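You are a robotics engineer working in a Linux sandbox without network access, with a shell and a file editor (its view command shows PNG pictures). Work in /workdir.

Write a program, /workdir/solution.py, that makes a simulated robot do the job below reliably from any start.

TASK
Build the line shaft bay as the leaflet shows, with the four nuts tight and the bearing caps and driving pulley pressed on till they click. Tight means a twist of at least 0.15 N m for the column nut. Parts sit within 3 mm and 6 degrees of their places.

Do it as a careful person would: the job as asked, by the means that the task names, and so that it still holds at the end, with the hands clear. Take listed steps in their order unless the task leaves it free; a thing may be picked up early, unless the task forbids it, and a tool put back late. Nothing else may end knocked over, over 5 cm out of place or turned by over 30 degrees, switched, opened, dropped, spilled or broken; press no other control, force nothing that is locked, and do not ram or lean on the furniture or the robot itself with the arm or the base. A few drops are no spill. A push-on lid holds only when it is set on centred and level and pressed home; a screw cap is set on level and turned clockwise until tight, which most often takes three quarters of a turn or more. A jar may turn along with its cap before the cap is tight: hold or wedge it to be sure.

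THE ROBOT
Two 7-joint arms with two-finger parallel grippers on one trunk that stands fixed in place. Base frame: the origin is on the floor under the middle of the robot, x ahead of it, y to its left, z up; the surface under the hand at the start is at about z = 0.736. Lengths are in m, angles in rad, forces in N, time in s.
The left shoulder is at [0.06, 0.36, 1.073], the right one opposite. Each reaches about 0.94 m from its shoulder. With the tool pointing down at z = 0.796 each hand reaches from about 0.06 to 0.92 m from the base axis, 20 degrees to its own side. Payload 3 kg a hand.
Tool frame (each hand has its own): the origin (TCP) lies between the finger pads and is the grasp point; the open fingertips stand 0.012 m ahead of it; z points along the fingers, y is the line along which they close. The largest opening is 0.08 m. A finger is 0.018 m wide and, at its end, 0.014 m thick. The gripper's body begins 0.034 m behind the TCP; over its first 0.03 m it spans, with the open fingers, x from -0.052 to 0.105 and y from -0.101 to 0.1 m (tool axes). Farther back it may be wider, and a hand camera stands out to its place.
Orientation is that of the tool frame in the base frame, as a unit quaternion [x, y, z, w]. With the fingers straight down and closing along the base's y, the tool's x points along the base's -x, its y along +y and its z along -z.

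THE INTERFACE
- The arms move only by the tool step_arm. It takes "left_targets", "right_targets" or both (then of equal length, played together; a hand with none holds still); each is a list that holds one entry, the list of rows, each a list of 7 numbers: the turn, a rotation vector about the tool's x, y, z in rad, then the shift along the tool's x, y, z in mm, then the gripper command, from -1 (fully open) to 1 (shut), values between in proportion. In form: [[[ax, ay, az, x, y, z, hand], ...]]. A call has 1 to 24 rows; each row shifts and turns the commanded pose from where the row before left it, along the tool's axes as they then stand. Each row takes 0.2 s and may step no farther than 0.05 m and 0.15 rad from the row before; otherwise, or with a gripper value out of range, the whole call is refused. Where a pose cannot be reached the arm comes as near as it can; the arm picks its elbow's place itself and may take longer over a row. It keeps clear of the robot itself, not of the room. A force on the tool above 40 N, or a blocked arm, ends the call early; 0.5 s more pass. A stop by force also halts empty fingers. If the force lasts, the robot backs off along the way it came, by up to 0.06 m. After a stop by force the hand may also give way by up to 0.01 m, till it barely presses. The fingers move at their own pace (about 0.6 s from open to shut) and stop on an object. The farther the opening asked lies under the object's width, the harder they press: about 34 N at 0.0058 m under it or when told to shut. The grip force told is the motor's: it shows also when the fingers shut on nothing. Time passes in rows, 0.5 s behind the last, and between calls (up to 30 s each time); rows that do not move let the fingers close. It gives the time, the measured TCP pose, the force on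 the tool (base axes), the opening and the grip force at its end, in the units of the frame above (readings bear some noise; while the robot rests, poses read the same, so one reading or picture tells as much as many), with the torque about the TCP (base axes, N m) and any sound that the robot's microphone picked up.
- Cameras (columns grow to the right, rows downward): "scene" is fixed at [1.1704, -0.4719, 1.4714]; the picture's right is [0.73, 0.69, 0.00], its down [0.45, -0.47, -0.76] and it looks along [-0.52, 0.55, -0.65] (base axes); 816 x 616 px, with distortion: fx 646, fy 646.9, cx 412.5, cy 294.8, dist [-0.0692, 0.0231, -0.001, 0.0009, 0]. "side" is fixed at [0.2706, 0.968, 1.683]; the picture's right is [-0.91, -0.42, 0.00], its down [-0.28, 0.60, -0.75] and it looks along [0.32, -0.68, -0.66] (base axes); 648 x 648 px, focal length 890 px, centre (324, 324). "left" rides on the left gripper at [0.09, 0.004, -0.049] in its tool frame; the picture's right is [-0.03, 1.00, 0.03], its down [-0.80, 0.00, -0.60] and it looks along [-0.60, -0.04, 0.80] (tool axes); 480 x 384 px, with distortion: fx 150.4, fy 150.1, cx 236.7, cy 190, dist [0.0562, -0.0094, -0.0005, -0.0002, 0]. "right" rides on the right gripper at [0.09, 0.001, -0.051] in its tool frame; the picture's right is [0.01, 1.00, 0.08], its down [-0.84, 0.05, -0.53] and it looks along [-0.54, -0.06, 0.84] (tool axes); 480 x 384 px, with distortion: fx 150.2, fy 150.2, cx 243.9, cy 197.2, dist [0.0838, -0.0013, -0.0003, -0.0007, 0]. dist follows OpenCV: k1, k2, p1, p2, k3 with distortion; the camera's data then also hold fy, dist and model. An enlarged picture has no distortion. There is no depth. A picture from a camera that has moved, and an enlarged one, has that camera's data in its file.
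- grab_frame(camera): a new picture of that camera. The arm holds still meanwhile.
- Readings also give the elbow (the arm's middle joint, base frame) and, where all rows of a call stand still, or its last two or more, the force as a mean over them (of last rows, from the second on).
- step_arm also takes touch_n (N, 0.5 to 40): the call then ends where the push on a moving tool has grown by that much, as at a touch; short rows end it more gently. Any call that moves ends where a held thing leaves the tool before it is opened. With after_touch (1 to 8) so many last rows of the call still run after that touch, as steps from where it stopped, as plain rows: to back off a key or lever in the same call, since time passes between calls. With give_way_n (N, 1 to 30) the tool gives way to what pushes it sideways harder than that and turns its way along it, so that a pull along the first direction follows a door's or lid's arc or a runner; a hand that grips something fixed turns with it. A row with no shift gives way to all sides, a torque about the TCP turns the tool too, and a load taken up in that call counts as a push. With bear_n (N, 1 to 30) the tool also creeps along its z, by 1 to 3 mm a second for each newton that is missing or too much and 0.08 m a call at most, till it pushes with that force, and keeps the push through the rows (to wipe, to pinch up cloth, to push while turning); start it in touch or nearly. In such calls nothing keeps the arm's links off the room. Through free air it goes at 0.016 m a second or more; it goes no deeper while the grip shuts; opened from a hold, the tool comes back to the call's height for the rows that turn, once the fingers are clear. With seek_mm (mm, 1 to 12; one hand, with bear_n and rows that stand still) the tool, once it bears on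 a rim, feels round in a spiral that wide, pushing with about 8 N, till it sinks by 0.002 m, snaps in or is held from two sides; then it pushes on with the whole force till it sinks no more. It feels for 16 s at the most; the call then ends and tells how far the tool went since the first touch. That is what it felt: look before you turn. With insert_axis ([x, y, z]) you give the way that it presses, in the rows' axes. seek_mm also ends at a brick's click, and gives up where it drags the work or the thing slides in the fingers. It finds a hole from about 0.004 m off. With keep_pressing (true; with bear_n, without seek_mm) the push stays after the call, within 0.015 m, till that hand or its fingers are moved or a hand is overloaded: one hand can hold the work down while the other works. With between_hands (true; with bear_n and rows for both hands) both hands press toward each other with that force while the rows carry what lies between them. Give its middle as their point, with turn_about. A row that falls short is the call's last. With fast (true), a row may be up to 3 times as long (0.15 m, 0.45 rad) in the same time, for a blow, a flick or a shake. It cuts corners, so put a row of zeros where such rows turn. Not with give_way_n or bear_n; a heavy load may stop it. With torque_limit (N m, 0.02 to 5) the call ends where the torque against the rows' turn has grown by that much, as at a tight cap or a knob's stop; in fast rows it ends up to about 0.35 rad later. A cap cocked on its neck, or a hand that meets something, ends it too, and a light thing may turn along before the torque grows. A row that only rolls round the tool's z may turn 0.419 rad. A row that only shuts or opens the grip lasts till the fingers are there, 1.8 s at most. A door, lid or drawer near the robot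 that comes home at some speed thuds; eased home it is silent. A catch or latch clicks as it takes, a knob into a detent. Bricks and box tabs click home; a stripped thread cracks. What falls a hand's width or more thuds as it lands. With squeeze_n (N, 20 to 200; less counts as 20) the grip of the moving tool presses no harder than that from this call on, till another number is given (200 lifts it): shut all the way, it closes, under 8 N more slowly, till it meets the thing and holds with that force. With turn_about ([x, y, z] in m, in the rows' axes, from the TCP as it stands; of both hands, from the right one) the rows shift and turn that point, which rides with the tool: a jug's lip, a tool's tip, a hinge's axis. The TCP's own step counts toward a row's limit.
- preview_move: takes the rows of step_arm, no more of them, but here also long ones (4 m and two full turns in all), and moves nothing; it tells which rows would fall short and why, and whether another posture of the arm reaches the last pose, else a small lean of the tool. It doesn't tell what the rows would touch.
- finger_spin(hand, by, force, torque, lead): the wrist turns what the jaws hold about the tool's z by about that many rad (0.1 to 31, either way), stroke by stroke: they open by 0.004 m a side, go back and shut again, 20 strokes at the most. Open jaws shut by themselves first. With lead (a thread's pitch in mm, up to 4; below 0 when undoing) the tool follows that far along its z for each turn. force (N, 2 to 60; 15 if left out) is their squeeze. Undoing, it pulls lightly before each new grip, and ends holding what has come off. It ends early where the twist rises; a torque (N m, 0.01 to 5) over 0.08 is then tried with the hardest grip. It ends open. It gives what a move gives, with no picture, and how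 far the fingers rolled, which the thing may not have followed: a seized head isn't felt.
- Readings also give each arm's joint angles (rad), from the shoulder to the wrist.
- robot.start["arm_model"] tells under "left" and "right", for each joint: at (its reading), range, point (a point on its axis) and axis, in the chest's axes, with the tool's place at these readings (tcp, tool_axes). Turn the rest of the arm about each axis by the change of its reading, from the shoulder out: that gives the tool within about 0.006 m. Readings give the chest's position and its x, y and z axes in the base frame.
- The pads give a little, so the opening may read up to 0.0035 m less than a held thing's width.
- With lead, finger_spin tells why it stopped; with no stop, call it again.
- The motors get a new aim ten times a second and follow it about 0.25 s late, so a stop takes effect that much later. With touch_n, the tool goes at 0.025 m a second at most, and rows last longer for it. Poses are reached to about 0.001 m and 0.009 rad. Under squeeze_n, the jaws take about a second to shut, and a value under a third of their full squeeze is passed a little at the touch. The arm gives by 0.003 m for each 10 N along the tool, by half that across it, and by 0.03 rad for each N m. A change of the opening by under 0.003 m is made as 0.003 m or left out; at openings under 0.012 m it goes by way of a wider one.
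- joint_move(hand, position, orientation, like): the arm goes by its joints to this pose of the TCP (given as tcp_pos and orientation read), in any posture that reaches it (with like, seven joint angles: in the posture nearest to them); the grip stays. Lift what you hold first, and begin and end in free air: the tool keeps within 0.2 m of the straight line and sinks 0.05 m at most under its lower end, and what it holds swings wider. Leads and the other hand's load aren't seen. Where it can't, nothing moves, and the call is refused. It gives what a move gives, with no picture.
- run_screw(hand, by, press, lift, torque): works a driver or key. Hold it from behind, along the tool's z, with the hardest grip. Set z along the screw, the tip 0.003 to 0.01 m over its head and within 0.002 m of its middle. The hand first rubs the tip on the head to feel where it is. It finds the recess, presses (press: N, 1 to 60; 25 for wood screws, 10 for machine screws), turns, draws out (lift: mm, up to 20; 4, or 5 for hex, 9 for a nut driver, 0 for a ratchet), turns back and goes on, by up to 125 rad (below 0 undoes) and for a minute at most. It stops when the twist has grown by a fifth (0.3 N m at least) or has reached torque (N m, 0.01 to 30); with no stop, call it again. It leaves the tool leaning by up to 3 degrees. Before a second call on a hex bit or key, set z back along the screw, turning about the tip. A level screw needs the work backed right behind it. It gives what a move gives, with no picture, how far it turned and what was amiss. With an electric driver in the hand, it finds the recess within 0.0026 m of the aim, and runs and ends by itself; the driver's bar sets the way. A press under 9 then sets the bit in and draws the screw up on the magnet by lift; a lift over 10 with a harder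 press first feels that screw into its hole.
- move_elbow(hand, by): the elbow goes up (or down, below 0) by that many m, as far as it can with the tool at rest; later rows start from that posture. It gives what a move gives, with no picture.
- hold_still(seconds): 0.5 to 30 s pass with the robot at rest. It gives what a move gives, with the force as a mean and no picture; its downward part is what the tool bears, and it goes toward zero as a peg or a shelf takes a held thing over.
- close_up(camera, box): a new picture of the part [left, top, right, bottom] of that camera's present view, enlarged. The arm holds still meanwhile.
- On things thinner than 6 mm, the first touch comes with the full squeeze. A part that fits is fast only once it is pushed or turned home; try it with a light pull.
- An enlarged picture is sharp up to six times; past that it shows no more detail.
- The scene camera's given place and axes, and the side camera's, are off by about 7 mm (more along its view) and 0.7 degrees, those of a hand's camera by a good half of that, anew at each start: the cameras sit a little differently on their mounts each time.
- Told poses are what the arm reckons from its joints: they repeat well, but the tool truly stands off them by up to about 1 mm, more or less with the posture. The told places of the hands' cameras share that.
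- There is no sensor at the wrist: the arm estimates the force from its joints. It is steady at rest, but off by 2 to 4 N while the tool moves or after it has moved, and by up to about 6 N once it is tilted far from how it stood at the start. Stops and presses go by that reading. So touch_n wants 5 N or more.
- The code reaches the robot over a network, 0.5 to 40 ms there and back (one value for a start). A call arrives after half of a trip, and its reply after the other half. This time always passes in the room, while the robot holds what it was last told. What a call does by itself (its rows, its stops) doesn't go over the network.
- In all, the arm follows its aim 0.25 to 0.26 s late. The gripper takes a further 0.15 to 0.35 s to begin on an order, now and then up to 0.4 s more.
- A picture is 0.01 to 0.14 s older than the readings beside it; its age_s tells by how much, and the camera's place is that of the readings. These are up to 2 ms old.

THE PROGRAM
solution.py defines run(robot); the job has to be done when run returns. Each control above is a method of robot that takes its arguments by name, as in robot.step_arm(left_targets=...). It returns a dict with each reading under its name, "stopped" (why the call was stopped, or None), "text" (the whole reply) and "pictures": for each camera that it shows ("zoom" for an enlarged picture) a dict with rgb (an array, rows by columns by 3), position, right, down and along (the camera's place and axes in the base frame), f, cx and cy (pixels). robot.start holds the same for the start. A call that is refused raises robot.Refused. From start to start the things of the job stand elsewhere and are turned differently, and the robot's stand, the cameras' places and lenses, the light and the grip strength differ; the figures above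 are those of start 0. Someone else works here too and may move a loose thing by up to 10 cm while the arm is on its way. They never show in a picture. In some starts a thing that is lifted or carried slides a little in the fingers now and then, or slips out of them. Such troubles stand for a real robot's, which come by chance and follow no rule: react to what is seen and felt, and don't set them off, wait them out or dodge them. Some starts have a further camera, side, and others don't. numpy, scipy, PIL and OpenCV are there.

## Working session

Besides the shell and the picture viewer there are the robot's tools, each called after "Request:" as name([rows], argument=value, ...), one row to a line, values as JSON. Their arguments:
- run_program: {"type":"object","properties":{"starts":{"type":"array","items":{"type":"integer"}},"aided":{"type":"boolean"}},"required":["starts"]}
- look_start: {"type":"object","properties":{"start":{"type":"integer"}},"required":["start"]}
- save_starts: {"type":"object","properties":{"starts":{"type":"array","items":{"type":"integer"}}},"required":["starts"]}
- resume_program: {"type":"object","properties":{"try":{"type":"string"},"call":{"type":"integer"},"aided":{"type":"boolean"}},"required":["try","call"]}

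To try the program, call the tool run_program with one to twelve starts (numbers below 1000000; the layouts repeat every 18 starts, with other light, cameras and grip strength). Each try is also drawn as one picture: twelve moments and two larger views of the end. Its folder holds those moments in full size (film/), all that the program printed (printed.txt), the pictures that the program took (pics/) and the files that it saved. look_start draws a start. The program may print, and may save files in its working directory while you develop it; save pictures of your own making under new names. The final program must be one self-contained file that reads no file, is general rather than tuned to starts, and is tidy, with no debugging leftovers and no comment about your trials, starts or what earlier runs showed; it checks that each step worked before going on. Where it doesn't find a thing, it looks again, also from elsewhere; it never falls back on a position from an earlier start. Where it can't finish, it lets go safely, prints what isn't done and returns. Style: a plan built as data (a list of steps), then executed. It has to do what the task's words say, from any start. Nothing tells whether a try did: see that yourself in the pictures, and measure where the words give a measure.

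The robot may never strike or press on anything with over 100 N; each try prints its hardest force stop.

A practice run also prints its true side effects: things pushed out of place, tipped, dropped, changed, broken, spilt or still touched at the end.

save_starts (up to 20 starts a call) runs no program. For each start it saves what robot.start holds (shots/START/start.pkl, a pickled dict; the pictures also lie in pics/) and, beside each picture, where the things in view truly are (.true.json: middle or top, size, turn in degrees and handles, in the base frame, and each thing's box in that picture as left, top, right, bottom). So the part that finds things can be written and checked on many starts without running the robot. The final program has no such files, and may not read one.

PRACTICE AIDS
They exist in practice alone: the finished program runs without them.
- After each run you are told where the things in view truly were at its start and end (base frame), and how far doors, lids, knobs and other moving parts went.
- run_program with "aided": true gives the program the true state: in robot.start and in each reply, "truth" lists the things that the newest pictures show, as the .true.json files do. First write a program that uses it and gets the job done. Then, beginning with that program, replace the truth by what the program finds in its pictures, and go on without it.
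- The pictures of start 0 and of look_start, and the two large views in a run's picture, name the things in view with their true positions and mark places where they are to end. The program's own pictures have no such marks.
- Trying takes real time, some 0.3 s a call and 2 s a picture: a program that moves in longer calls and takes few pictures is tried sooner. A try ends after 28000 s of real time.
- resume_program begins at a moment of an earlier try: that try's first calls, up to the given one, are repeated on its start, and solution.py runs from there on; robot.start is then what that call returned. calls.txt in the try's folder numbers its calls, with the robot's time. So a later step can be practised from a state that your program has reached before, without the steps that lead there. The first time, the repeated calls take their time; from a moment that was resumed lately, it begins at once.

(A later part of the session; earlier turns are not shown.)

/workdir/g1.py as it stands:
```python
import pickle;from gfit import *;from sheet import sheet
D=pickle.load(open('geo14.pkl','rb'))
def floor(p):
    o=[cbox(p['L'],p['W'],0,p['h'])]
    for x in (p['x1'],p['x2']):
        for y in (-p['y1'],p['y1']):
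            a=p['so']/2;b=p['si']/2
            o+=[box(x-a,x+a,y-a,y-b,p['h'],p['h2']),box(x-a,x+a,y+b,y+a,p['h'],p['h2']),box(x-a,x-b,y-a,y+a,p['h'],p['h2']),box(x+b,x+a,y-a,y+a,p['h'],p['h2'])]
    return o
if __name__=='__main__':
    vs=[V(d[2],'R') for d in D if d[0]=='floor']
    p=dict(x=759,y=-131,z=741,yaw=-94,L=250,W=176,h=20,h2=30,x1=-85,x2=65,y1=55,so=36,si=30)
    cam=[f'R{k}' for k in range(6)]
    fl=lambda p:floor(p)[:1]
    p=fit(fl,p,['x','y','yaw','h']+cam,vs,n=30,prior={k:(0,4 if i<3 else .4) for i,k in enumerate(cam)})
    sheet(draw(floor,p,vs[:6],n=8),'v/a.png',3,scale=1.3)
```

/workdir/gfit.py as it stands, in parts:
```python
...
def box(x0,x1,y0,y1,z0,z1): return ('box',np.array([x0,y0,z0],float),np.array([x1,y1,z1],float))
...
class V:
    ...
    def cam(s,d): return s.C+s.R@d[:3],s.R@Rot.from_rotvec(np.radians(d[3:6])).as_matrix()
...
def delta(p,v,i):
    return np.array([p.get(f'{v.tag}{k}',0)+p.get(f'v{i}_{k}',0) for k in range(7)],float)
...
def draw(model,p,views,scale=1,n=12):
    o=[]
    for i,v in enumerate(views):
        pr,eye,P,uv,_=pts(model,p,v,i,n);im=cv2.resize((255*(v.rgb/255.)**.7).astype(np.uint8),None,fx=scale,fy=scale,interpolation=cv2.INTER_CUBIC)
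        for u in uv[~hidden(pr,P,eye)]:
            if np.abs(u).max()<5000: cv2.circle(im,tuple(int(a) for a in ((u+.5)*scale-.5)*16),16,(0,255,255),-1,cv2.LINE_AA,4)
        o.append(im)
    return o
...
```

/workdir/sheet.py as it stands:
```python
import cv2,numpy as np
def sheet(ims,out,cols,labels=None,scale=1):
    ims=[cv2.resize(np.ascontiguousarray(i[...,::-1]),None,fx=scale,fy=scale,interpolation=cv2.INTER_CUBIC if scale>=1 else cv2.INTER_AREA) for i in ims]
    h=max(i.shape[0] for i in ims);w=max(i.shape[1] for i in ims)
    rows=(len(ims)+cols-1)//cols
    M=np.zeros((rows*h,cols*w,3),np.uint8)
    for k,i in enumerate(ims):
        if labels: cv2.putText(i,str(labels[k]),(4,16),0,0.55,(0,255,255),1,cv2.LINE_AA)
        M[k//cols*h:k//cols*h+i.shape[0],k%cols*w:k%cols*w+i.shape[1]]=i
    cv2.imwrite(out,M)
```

View /workdir/v/a.png

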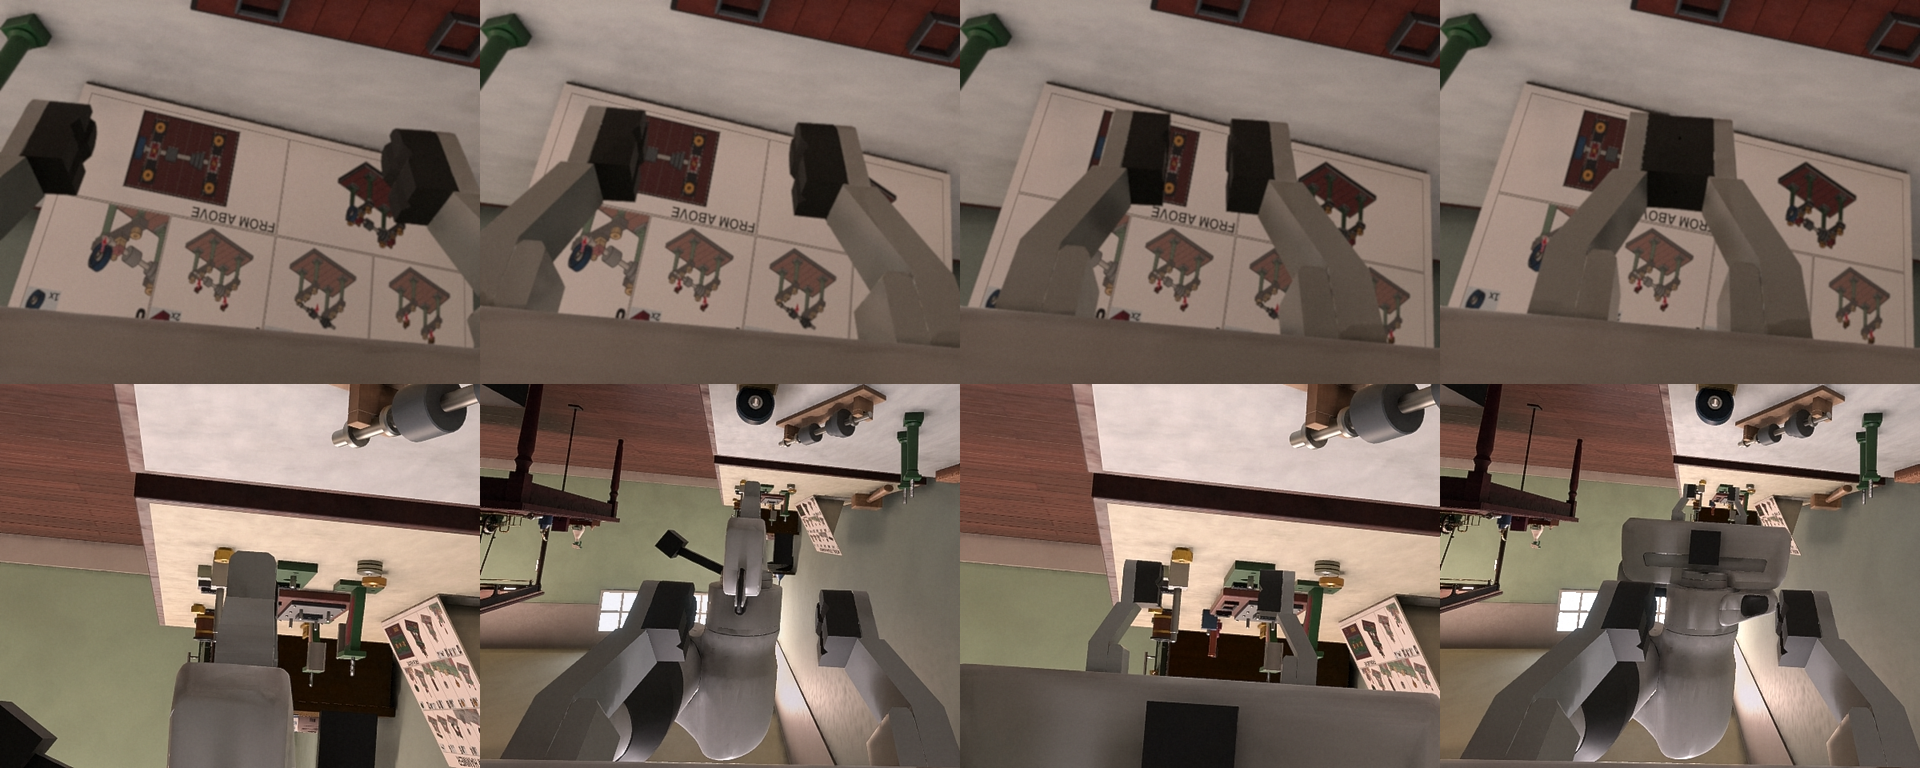

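Request:
save_starts(starts=[18,19,20,21,22,23,42,43,44,45,46,47,66,67,68,69,70,71,1008,5041])

```text
shots/18: start.pkl, pics/000_scene.true.json, pics/000_right.true.json, pics/000_left.true.json, pics/000_side.true.json
shots/19: start.pkl, pics/000_scene.true.json, pics/000_right.true.json, pics/000_left.true.json, pics/000_side.true.json
shots/20: start.pkl, pics/000_scene.true.json, pics/000_right.true.json, pics/000_left.true.json, pics/000_side.true.json
shots/21: start.pkl, pics/000_scene.true.json, pics/000_right.true.json, pics/000_left.true.json, pics/000_side.true.json
shots/22: start.pkl, pics/000_scene.true.json, pics/000_right.true.json, pics/000_left.true.json, pics/000_side.true.json
shots/23: start.pkl, pics/000_scene.true.json, pics/000_right.true.json, pics/000_left.true.json, pics/000_side.true.json
shots/42: start.pkl, pics/000_scene.true.json, pics/000_right.true.json, pics/000_left.true.json, pics/000_side.true.json
shots/43: start.pkl, pics/000_scene.true.json, pics/000_right.true.json, pics/000_left.true.json, pics/000_side.true.json
shots/44: start.pkl, pics/000_scene.true.json, pics/000_right.true.json, pics/000_left.true.json, pics/000_side.true.json
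shots/45: start.pkl, pics/000_scene.true.json, pics/000_right.true.json, pics/000_left.true.json, pics/000_side.true.json
shots/46: start.pkl, pics/000_scene.true.json, pics/000_right.true.json, pics/000_left.true.json, pics/000_side.true.json
shots/47: start.pkl, pics/000_scene.true.json, pics/000_right.true.json, pics/000_left.true.json, pics/000_side.true.json
shots/66: start.pkl, pics/000_scene.true.json, pics/000_right.true.json, pics/000_left.true.json, pics/000_side.true.json
shots/67: start.pkl, pics/000_scene.true.json, pics/000_right.true.json, pics/000_left.true.json, pics/000_side.true.json
shots/68: start.pkl, pics/000_scene.true.json, pics/000_right.true.json, pics/000_left.true.json, pics/000_side.true.json
shots/69: start.pkl, pics/000_scene.true.json, pics/000_right.true.json, pics/000_left.true.json, pics/000_side.true.json
shots/70: start.pkl, pics/000_scene.true.json, pics/000_right.true.json, pics/000_left.true.json, pics/000_side.true.json
shots/71: start.pkl, pics/000_scene.true.json, pics/000_right.true.json, pics/000_left.true.json, pics/000_side.true.json
shots/1008: start.pkl, pics/000_scene.true.json, pics/000_right.true.json, pics/000_left.true.json, pics/000_side.true.json
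shots/5041: start.pkl, pics/000_scene.true.json, pics/000_right.true.json, pics/000_left.true.json, pics/000_side.true.json
```

```bash
cd /workdir; cat > truth.py <<'E'
import json,glob
def truth(s):
    T={}
    for f in glob.glob(f'/workdir/shots/{s}/pics/*.true.json'):
        for t in json.load(open(f))['things']: T[(t['name'],tuple(t['centre']))]=t
    by={}
    for (n,c),t in sorted(T.items()): by.setdefault(n,[]).append(t)
    return by
E
python3 - <<'E'
from truth import truth
import os,numpy as np
for s in sorted(map(int,os.listdir('shots'))):
    if s<18: continue
    a,b=truth(s),truth(s%18)
    d={n:[tuple(np.round((np.array(x['centre'])-y['centre'])*1000).astype(int).tolist())+(int(x['yaw']-y['yaw']),x['tilt']-y['tilt']) for x,y in zip(a[n],b[n])] for n in a}
    print(s,set(a)-set(b),set(v for l in d.values() for v in l) if len(set(v for l in d.values() for v in l))<4 else (d['bay floor'],d['bay column'],d['shaft bearing'],max(abs(v[4]) for l in d.values() for v in l)))
SH=np.array([[60,360],[60,-360]])
for s in range(18):
    f=truth(s)['bay floor'][0];a=np.radians(f['yaw']);R=np.array([[np.cos(a),-np.sin(a)],[np.sin(a),np.cos(a)]]);c=np.array(f['centre'][:2])*1000
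    P=np.array([[-75,55],[75,55],[-75,-55],[75,-55],[0,0]])@R.T+c
    print(s,np.linalg.norm(P[:,None]-SH,axis=2).round().astype(int).tolist())
E
```

```text
18 set() {(0, 0, 0, 0, 0)}
19 set() {(0, 0, 0, 0, 0)}
20 set() {(0, 0, 0, 0, 0)}
21 set() ([(0, 0, 0, 0, 0)], [(0, 1, 0, 0, 0), (0, 1, 0, 0, 0), (0, 1, 0, 0, 0), (1, 1, 0, 0, 0)], [(0, 1, 0, 0, 0), (0, 0, 0, 0, 0)], 0)
22 set() {(0, 1, 0, 0, 0), (1, 0, 0, 0, 0), (0, 0, 0, 0, 0)}
23 set() {(0, 0, 0, 0, 0)}
42 set() {(1, 0, 0, 0, 0), (0, -1, 0, 0, 0), (0, 0, 0, 0, 0)}
43 set() {(0, 0, 0, 0, 0)}
44 set() {(0, 1, 0, 0, 0), (0, 0, 0, 0, 0), (-1, 0, 0, 0, 0)}
45 set() {(0, 0, 0, 0, 0)}
46 set() ([(0, 0, 0, 0, 0)], [(0, 0, 0, 0, 0), (0, 1, 0, 0, 0), (0, 0, 0, 0, 0), (0, 1, 0, 0, 0)], [(0, 0, 0, 0, 0), (0, 0, 0, 0, 0)], 0)
47 set() {(0, 0, 0, 0, 0)}
66 set() {(0, 0, 0, 0, 0), (0, 0, 0, -1, 0)}
67 set() {(0, 0, 0, 0, 0)}
68 set() {(0, 0, 0, 0, 0), (0, -1, 0, 0, 0), (-1, 0, 0, 0, 0)}
69 set() {(0, 0, 0, 0, 0)}
70 set() {(0, -1, 0, 0, 0), (0, 0, 0, 0, 0), (-1, 0, 0, 0, 0)}
71 set() {(0, 0, 0, 0, 0)}
1008 set() {(0, 0, 0, 0, 0)}
5041 set() {(0, 0, 0, 0, 0)}
0 [[804, 910], [835, 817], [695, 832], [731, 729], [763, 819]]
1 [[930, 868], [973, 791], [823, 780], [871, 694], [896, 780]]
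2 [[772, 961], [850, 919], [676, 859], [764, 812], [762, 885]]
3 [[887, 845], [943, 777], [782, 754], [845, 677], [861, 760]]
4 [[803, 887], [894, 855], [713, 782], [814, 746], [803, 814]]
5 [[924, 801], [1000, 757], [827, 701], [911, 650], [913, 724]]
6 [[810, 836], [892, 790], [716, 735], [808, 683], [803, 757]]
7 [[950, 767], [996, 693], [844, 679], [895, 594], [918, 680]]
8 [[771, 949], [834, 889], [668, 854], [740, 786], [750, 867]]
9 [[794, 815], [889, 782], [707, 711], [812, 673], [798, 741]]
10 [[825, 806], [907, 758], [731, 707], [822, 651], [818, 727]]
11 [[803, 799], [914, 789], [728, 691], [848, 679], [821, 736]]
12 [[816, 984], [846, 896], [707, 902], [742, 805], [774, 894]]
13 [[836, 794], [940, 776], [755, 686], [869, 666], [847, 727]]
14 [[868, 816], [941, 764], [769, 719], [851, 658], [854, 736]]
15 [[851, 788], [893, 700], [743, 708], [791, 609], [816, 698]]
16 [[814, 793], [888, 734], [716, 697], [799, 630], [801, 710]]
17 [[844, 760], [933, 722], [753, 659], [852, 613], [843, 684]]
```

```bash
cd /workdir
cat > c1.py <<'E'
import pickle,os,cv2,numpy as np
from truth import truth
from sheet import sheet
def proj(p,P):
    q=(np.array(P)-p['position'])@np.array([p['right'],p['down'],p['along']]).T
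    K=np.array([[p['f'],0,p['cx']],[0,p.get('fy',p['f']),p['cy']],[0,0,1]])
    return cv2.projectPoints(q.reshape(-1,1,3),np.zeros(3),np.zeros(3),K,np.array(p.get('dist',np.zeros(5)),float))[0].reshape(-1,2)
if __name__=='__main__':
  ims=[]
  for s in (0,3,6,7,12,14,21,44):
    S=pickle.load(open(f'shots/{s}/start.pkl','rb'));f=truth(s)['bay floor'][0]
    for h in ('left','right'):
        p=S['pictures'][h];ims.append(p['rgb'])
  sheet(ims,'v/a.png',4)
E
python3 c1.py
```

```text
(no output)
```

View /workdir/v/a.png

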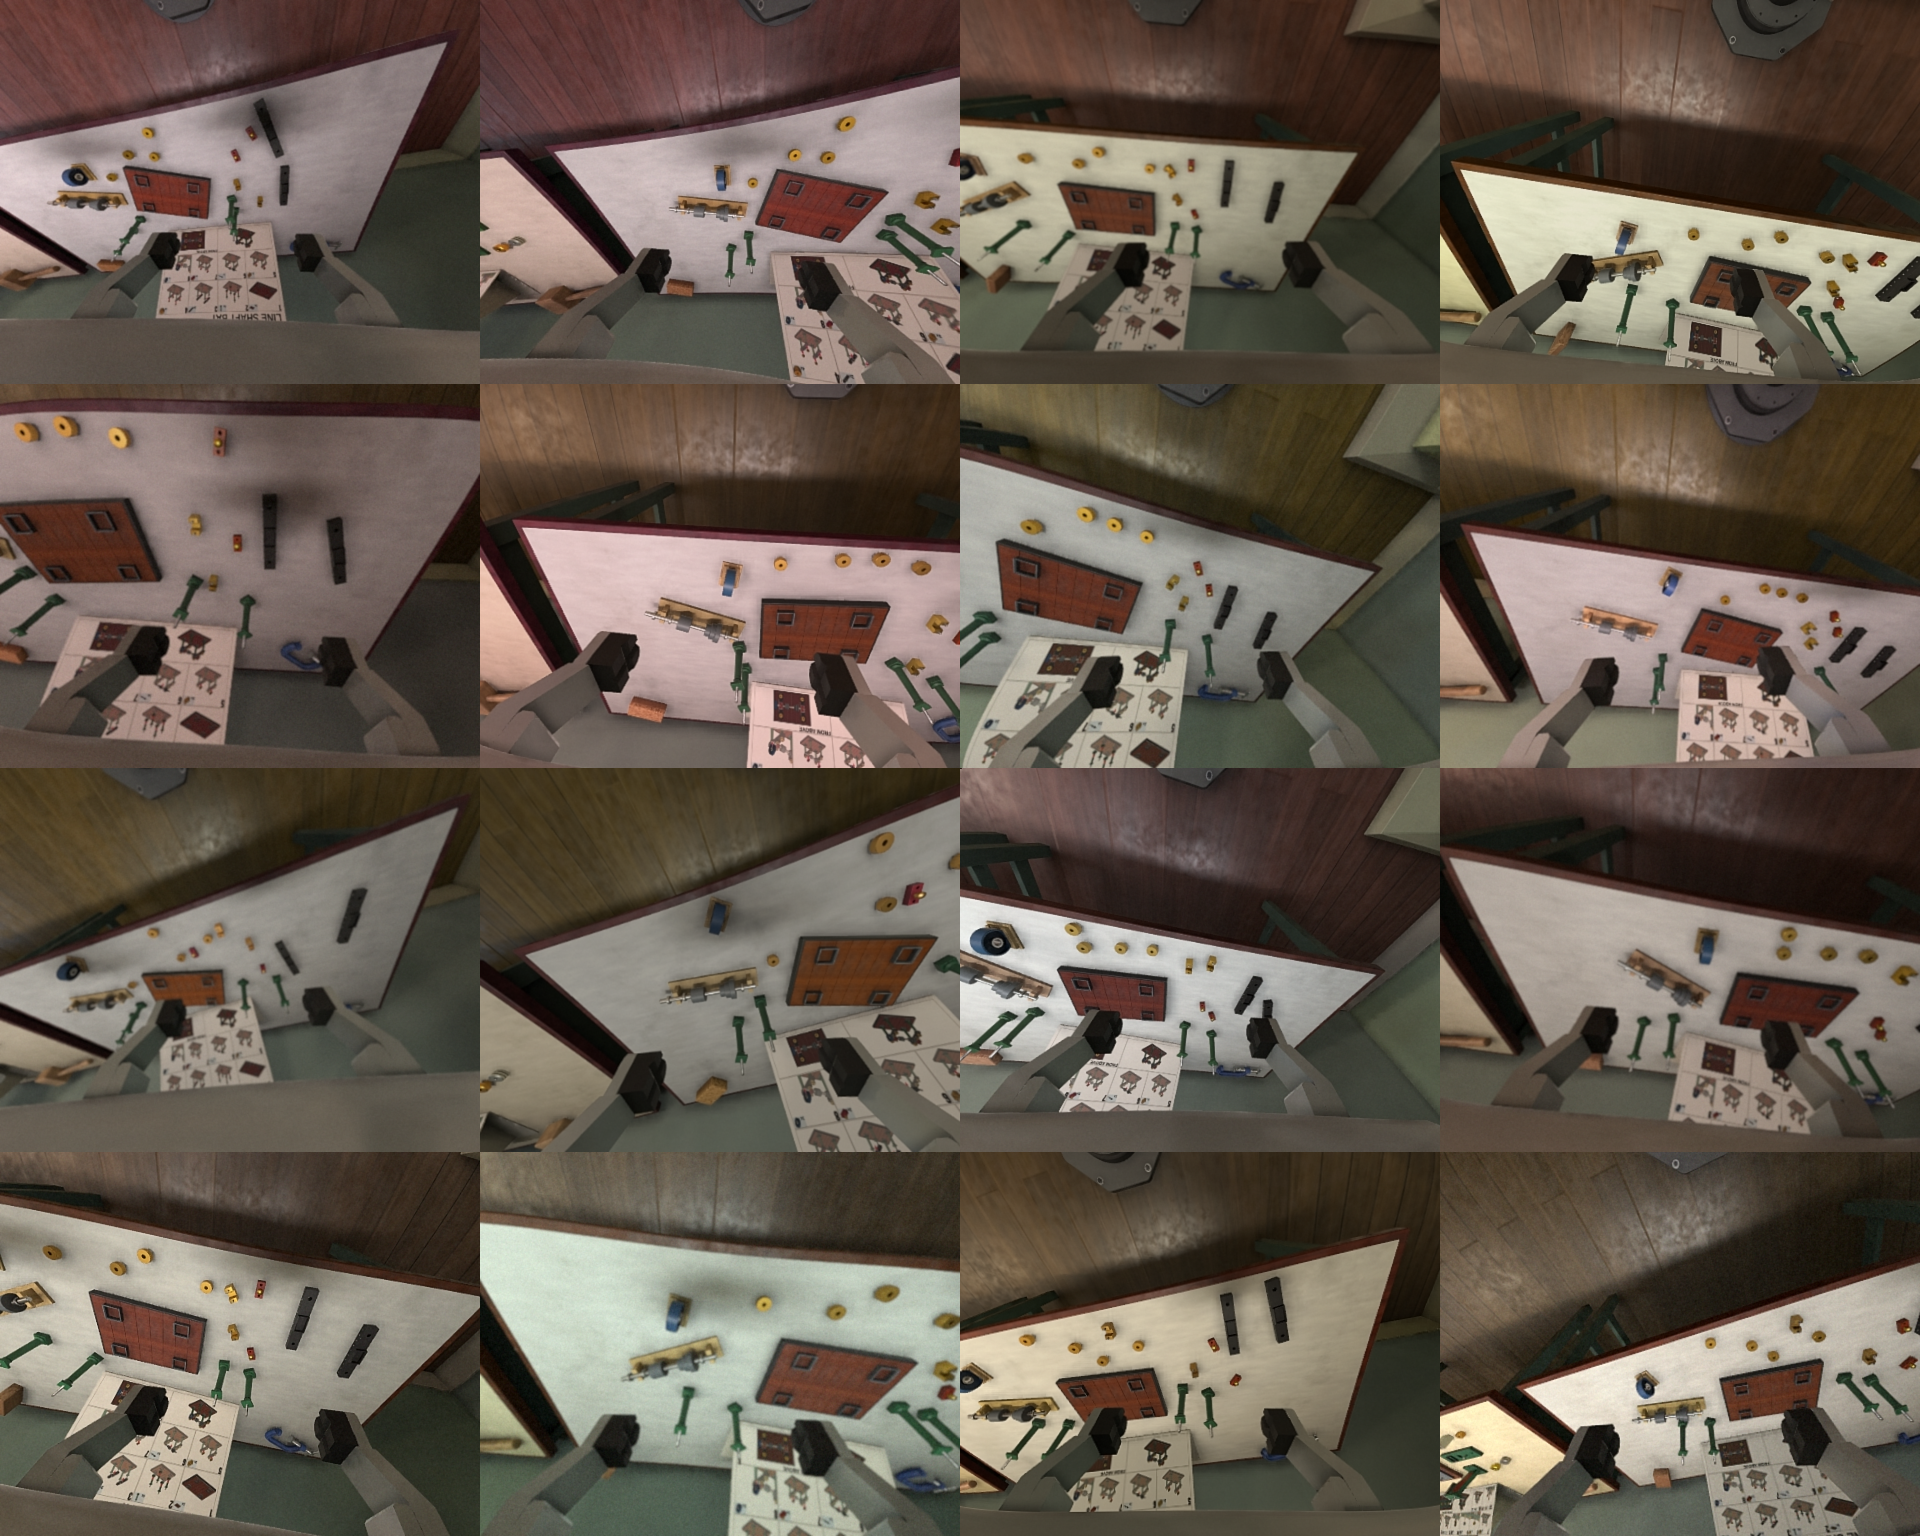

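```bash
cd /workdir; cat > g7.py <<'E'
from g2 import *
import json
from scipy.optimize import least_squares
def load(f):
    p=json.load(open(f+'.json'));p['rgb']=cv2.imread(f+'.png')[...,::-1].copy();return p
v=V(load('runs/002_start14/pics/001_zoom'),'S')
uv=np.array([(125,239),(569,31),(683,354),(312,594)])
def cor(x):
    R=Rot.from_euler('z',x[2],degrees=True).as_matrix();a=np.radians(x[3]);W,H=x[4:6]
    return np.array([[-W/2,H*np.cos(a),H*np.sin(a)],[W/2,H*np.cos(a),H*np.sin(a)],[W/2,0,0],[-W/2,0,0]])@R.T+[x[0],x[1],744]
r=least_squares(lambda x:(v.proj(cor(x),np.zeros(7))-uv).ravel(),[930,-150,-95,50,300,250]);print(r.x.round(1),np.abs(r.fun).max())
# rectified face
x=r.x;c=v.proj(cor(x),np.zeros(7)).astype(np.float32);W,H=x[4:6]
M=cv2.getPerspectiveTransform(c,np.float32([[0,0],[W*2,0],[W*2,H*2],[0,H*2]]));face=cv2.warpPerspective(v.rgb,M,(int(W*2),int(H*2)))
g=face.mean(2);g=g/cv2.blur(g,(15,15))
print('rows',[(round(H-i/2,1)) for i in range(2,len(g)-2) if np.median(g[i])<.93],'cols',[round(i/2-W/2,1) for i in range(2,g.shape[1]-2) if np.median(g[:,i])<.93])
# pads
cal={k:v for k,v in pickle.load(open('p_floor3.pkl','rb')).items() if k[0]=='R'}
import glob
fs=sorted(glob.glob('runs/006_start14/pics/*zoom.png'))[:4]
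S=pickle.load(open('shots/14/start.pkl','rb'));ms=[]
for d in D:
    if d[1]=='right':
        R=Rot.from_quat(d[3]['right_orientation']).as_matrix();w=V(d[2]);ms.append(np.c_[R.T@w.R,R.T@(w.C-np.array(d[3]['right_tcp_pos'])*1000)])
m=np.mean(ms,0);print(np.std(ms,0).round(4)[:,3]);vs=[]
for f,gap in zip(fs,(80,40,16,0)):
    w=V(load(f[:-4]),'R');w.R=m[:,:3];w.C=m[:,3];w.gap=gap;vs.append(w)
print(vs[0].cam(delta(cal,vs[0],0))[0])
o=[]
for w in vs[:3]:
    def pads(p):
        g=w.gap/2
        return [box(-p['w'],p['w'],g+p['g0'],g+p['t'],p['z0'],p['z1']),box(-p['w'],p['w'],-g-p['t'],-g-p['g0'],p['z0'],p['z1'])]
    p=dict(cal,x=0,y=0,z=0,yaw=0,w=9,g0=0,t=11,z0=-7,z1=11)
    o+=draw(pads,p,[w],scale=1.3,n=8)
sheet(o+[face],'v/a.png',3)
E
python3 g7.py
```

```text
[ 955.4 -126.5 -107.6   60.6  409.7  298.9] 0.7684542704922706
rows [np.float64(269.4), np.float64(268.9), np.float64(183.4), np.float64(182.9), np.float64(182.4), np.float64(181.9), np.float64(181.4), np.float64(95.4), np.float64(94.9), np.float64(94.4)] cols [np.float64(-196.4), np.float64(-195.9), np.float64(-98.4), np.float64(-97.9), np.float64(-97.4), np.float64(-96.9), np.float64(1.1), np.float64(1.6), np.float64(2.1), np.float64(2.6)]
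[0.1253 0.1717 0.1374]
[ 95.44762111  -1.66820358 -53.08870513]
```

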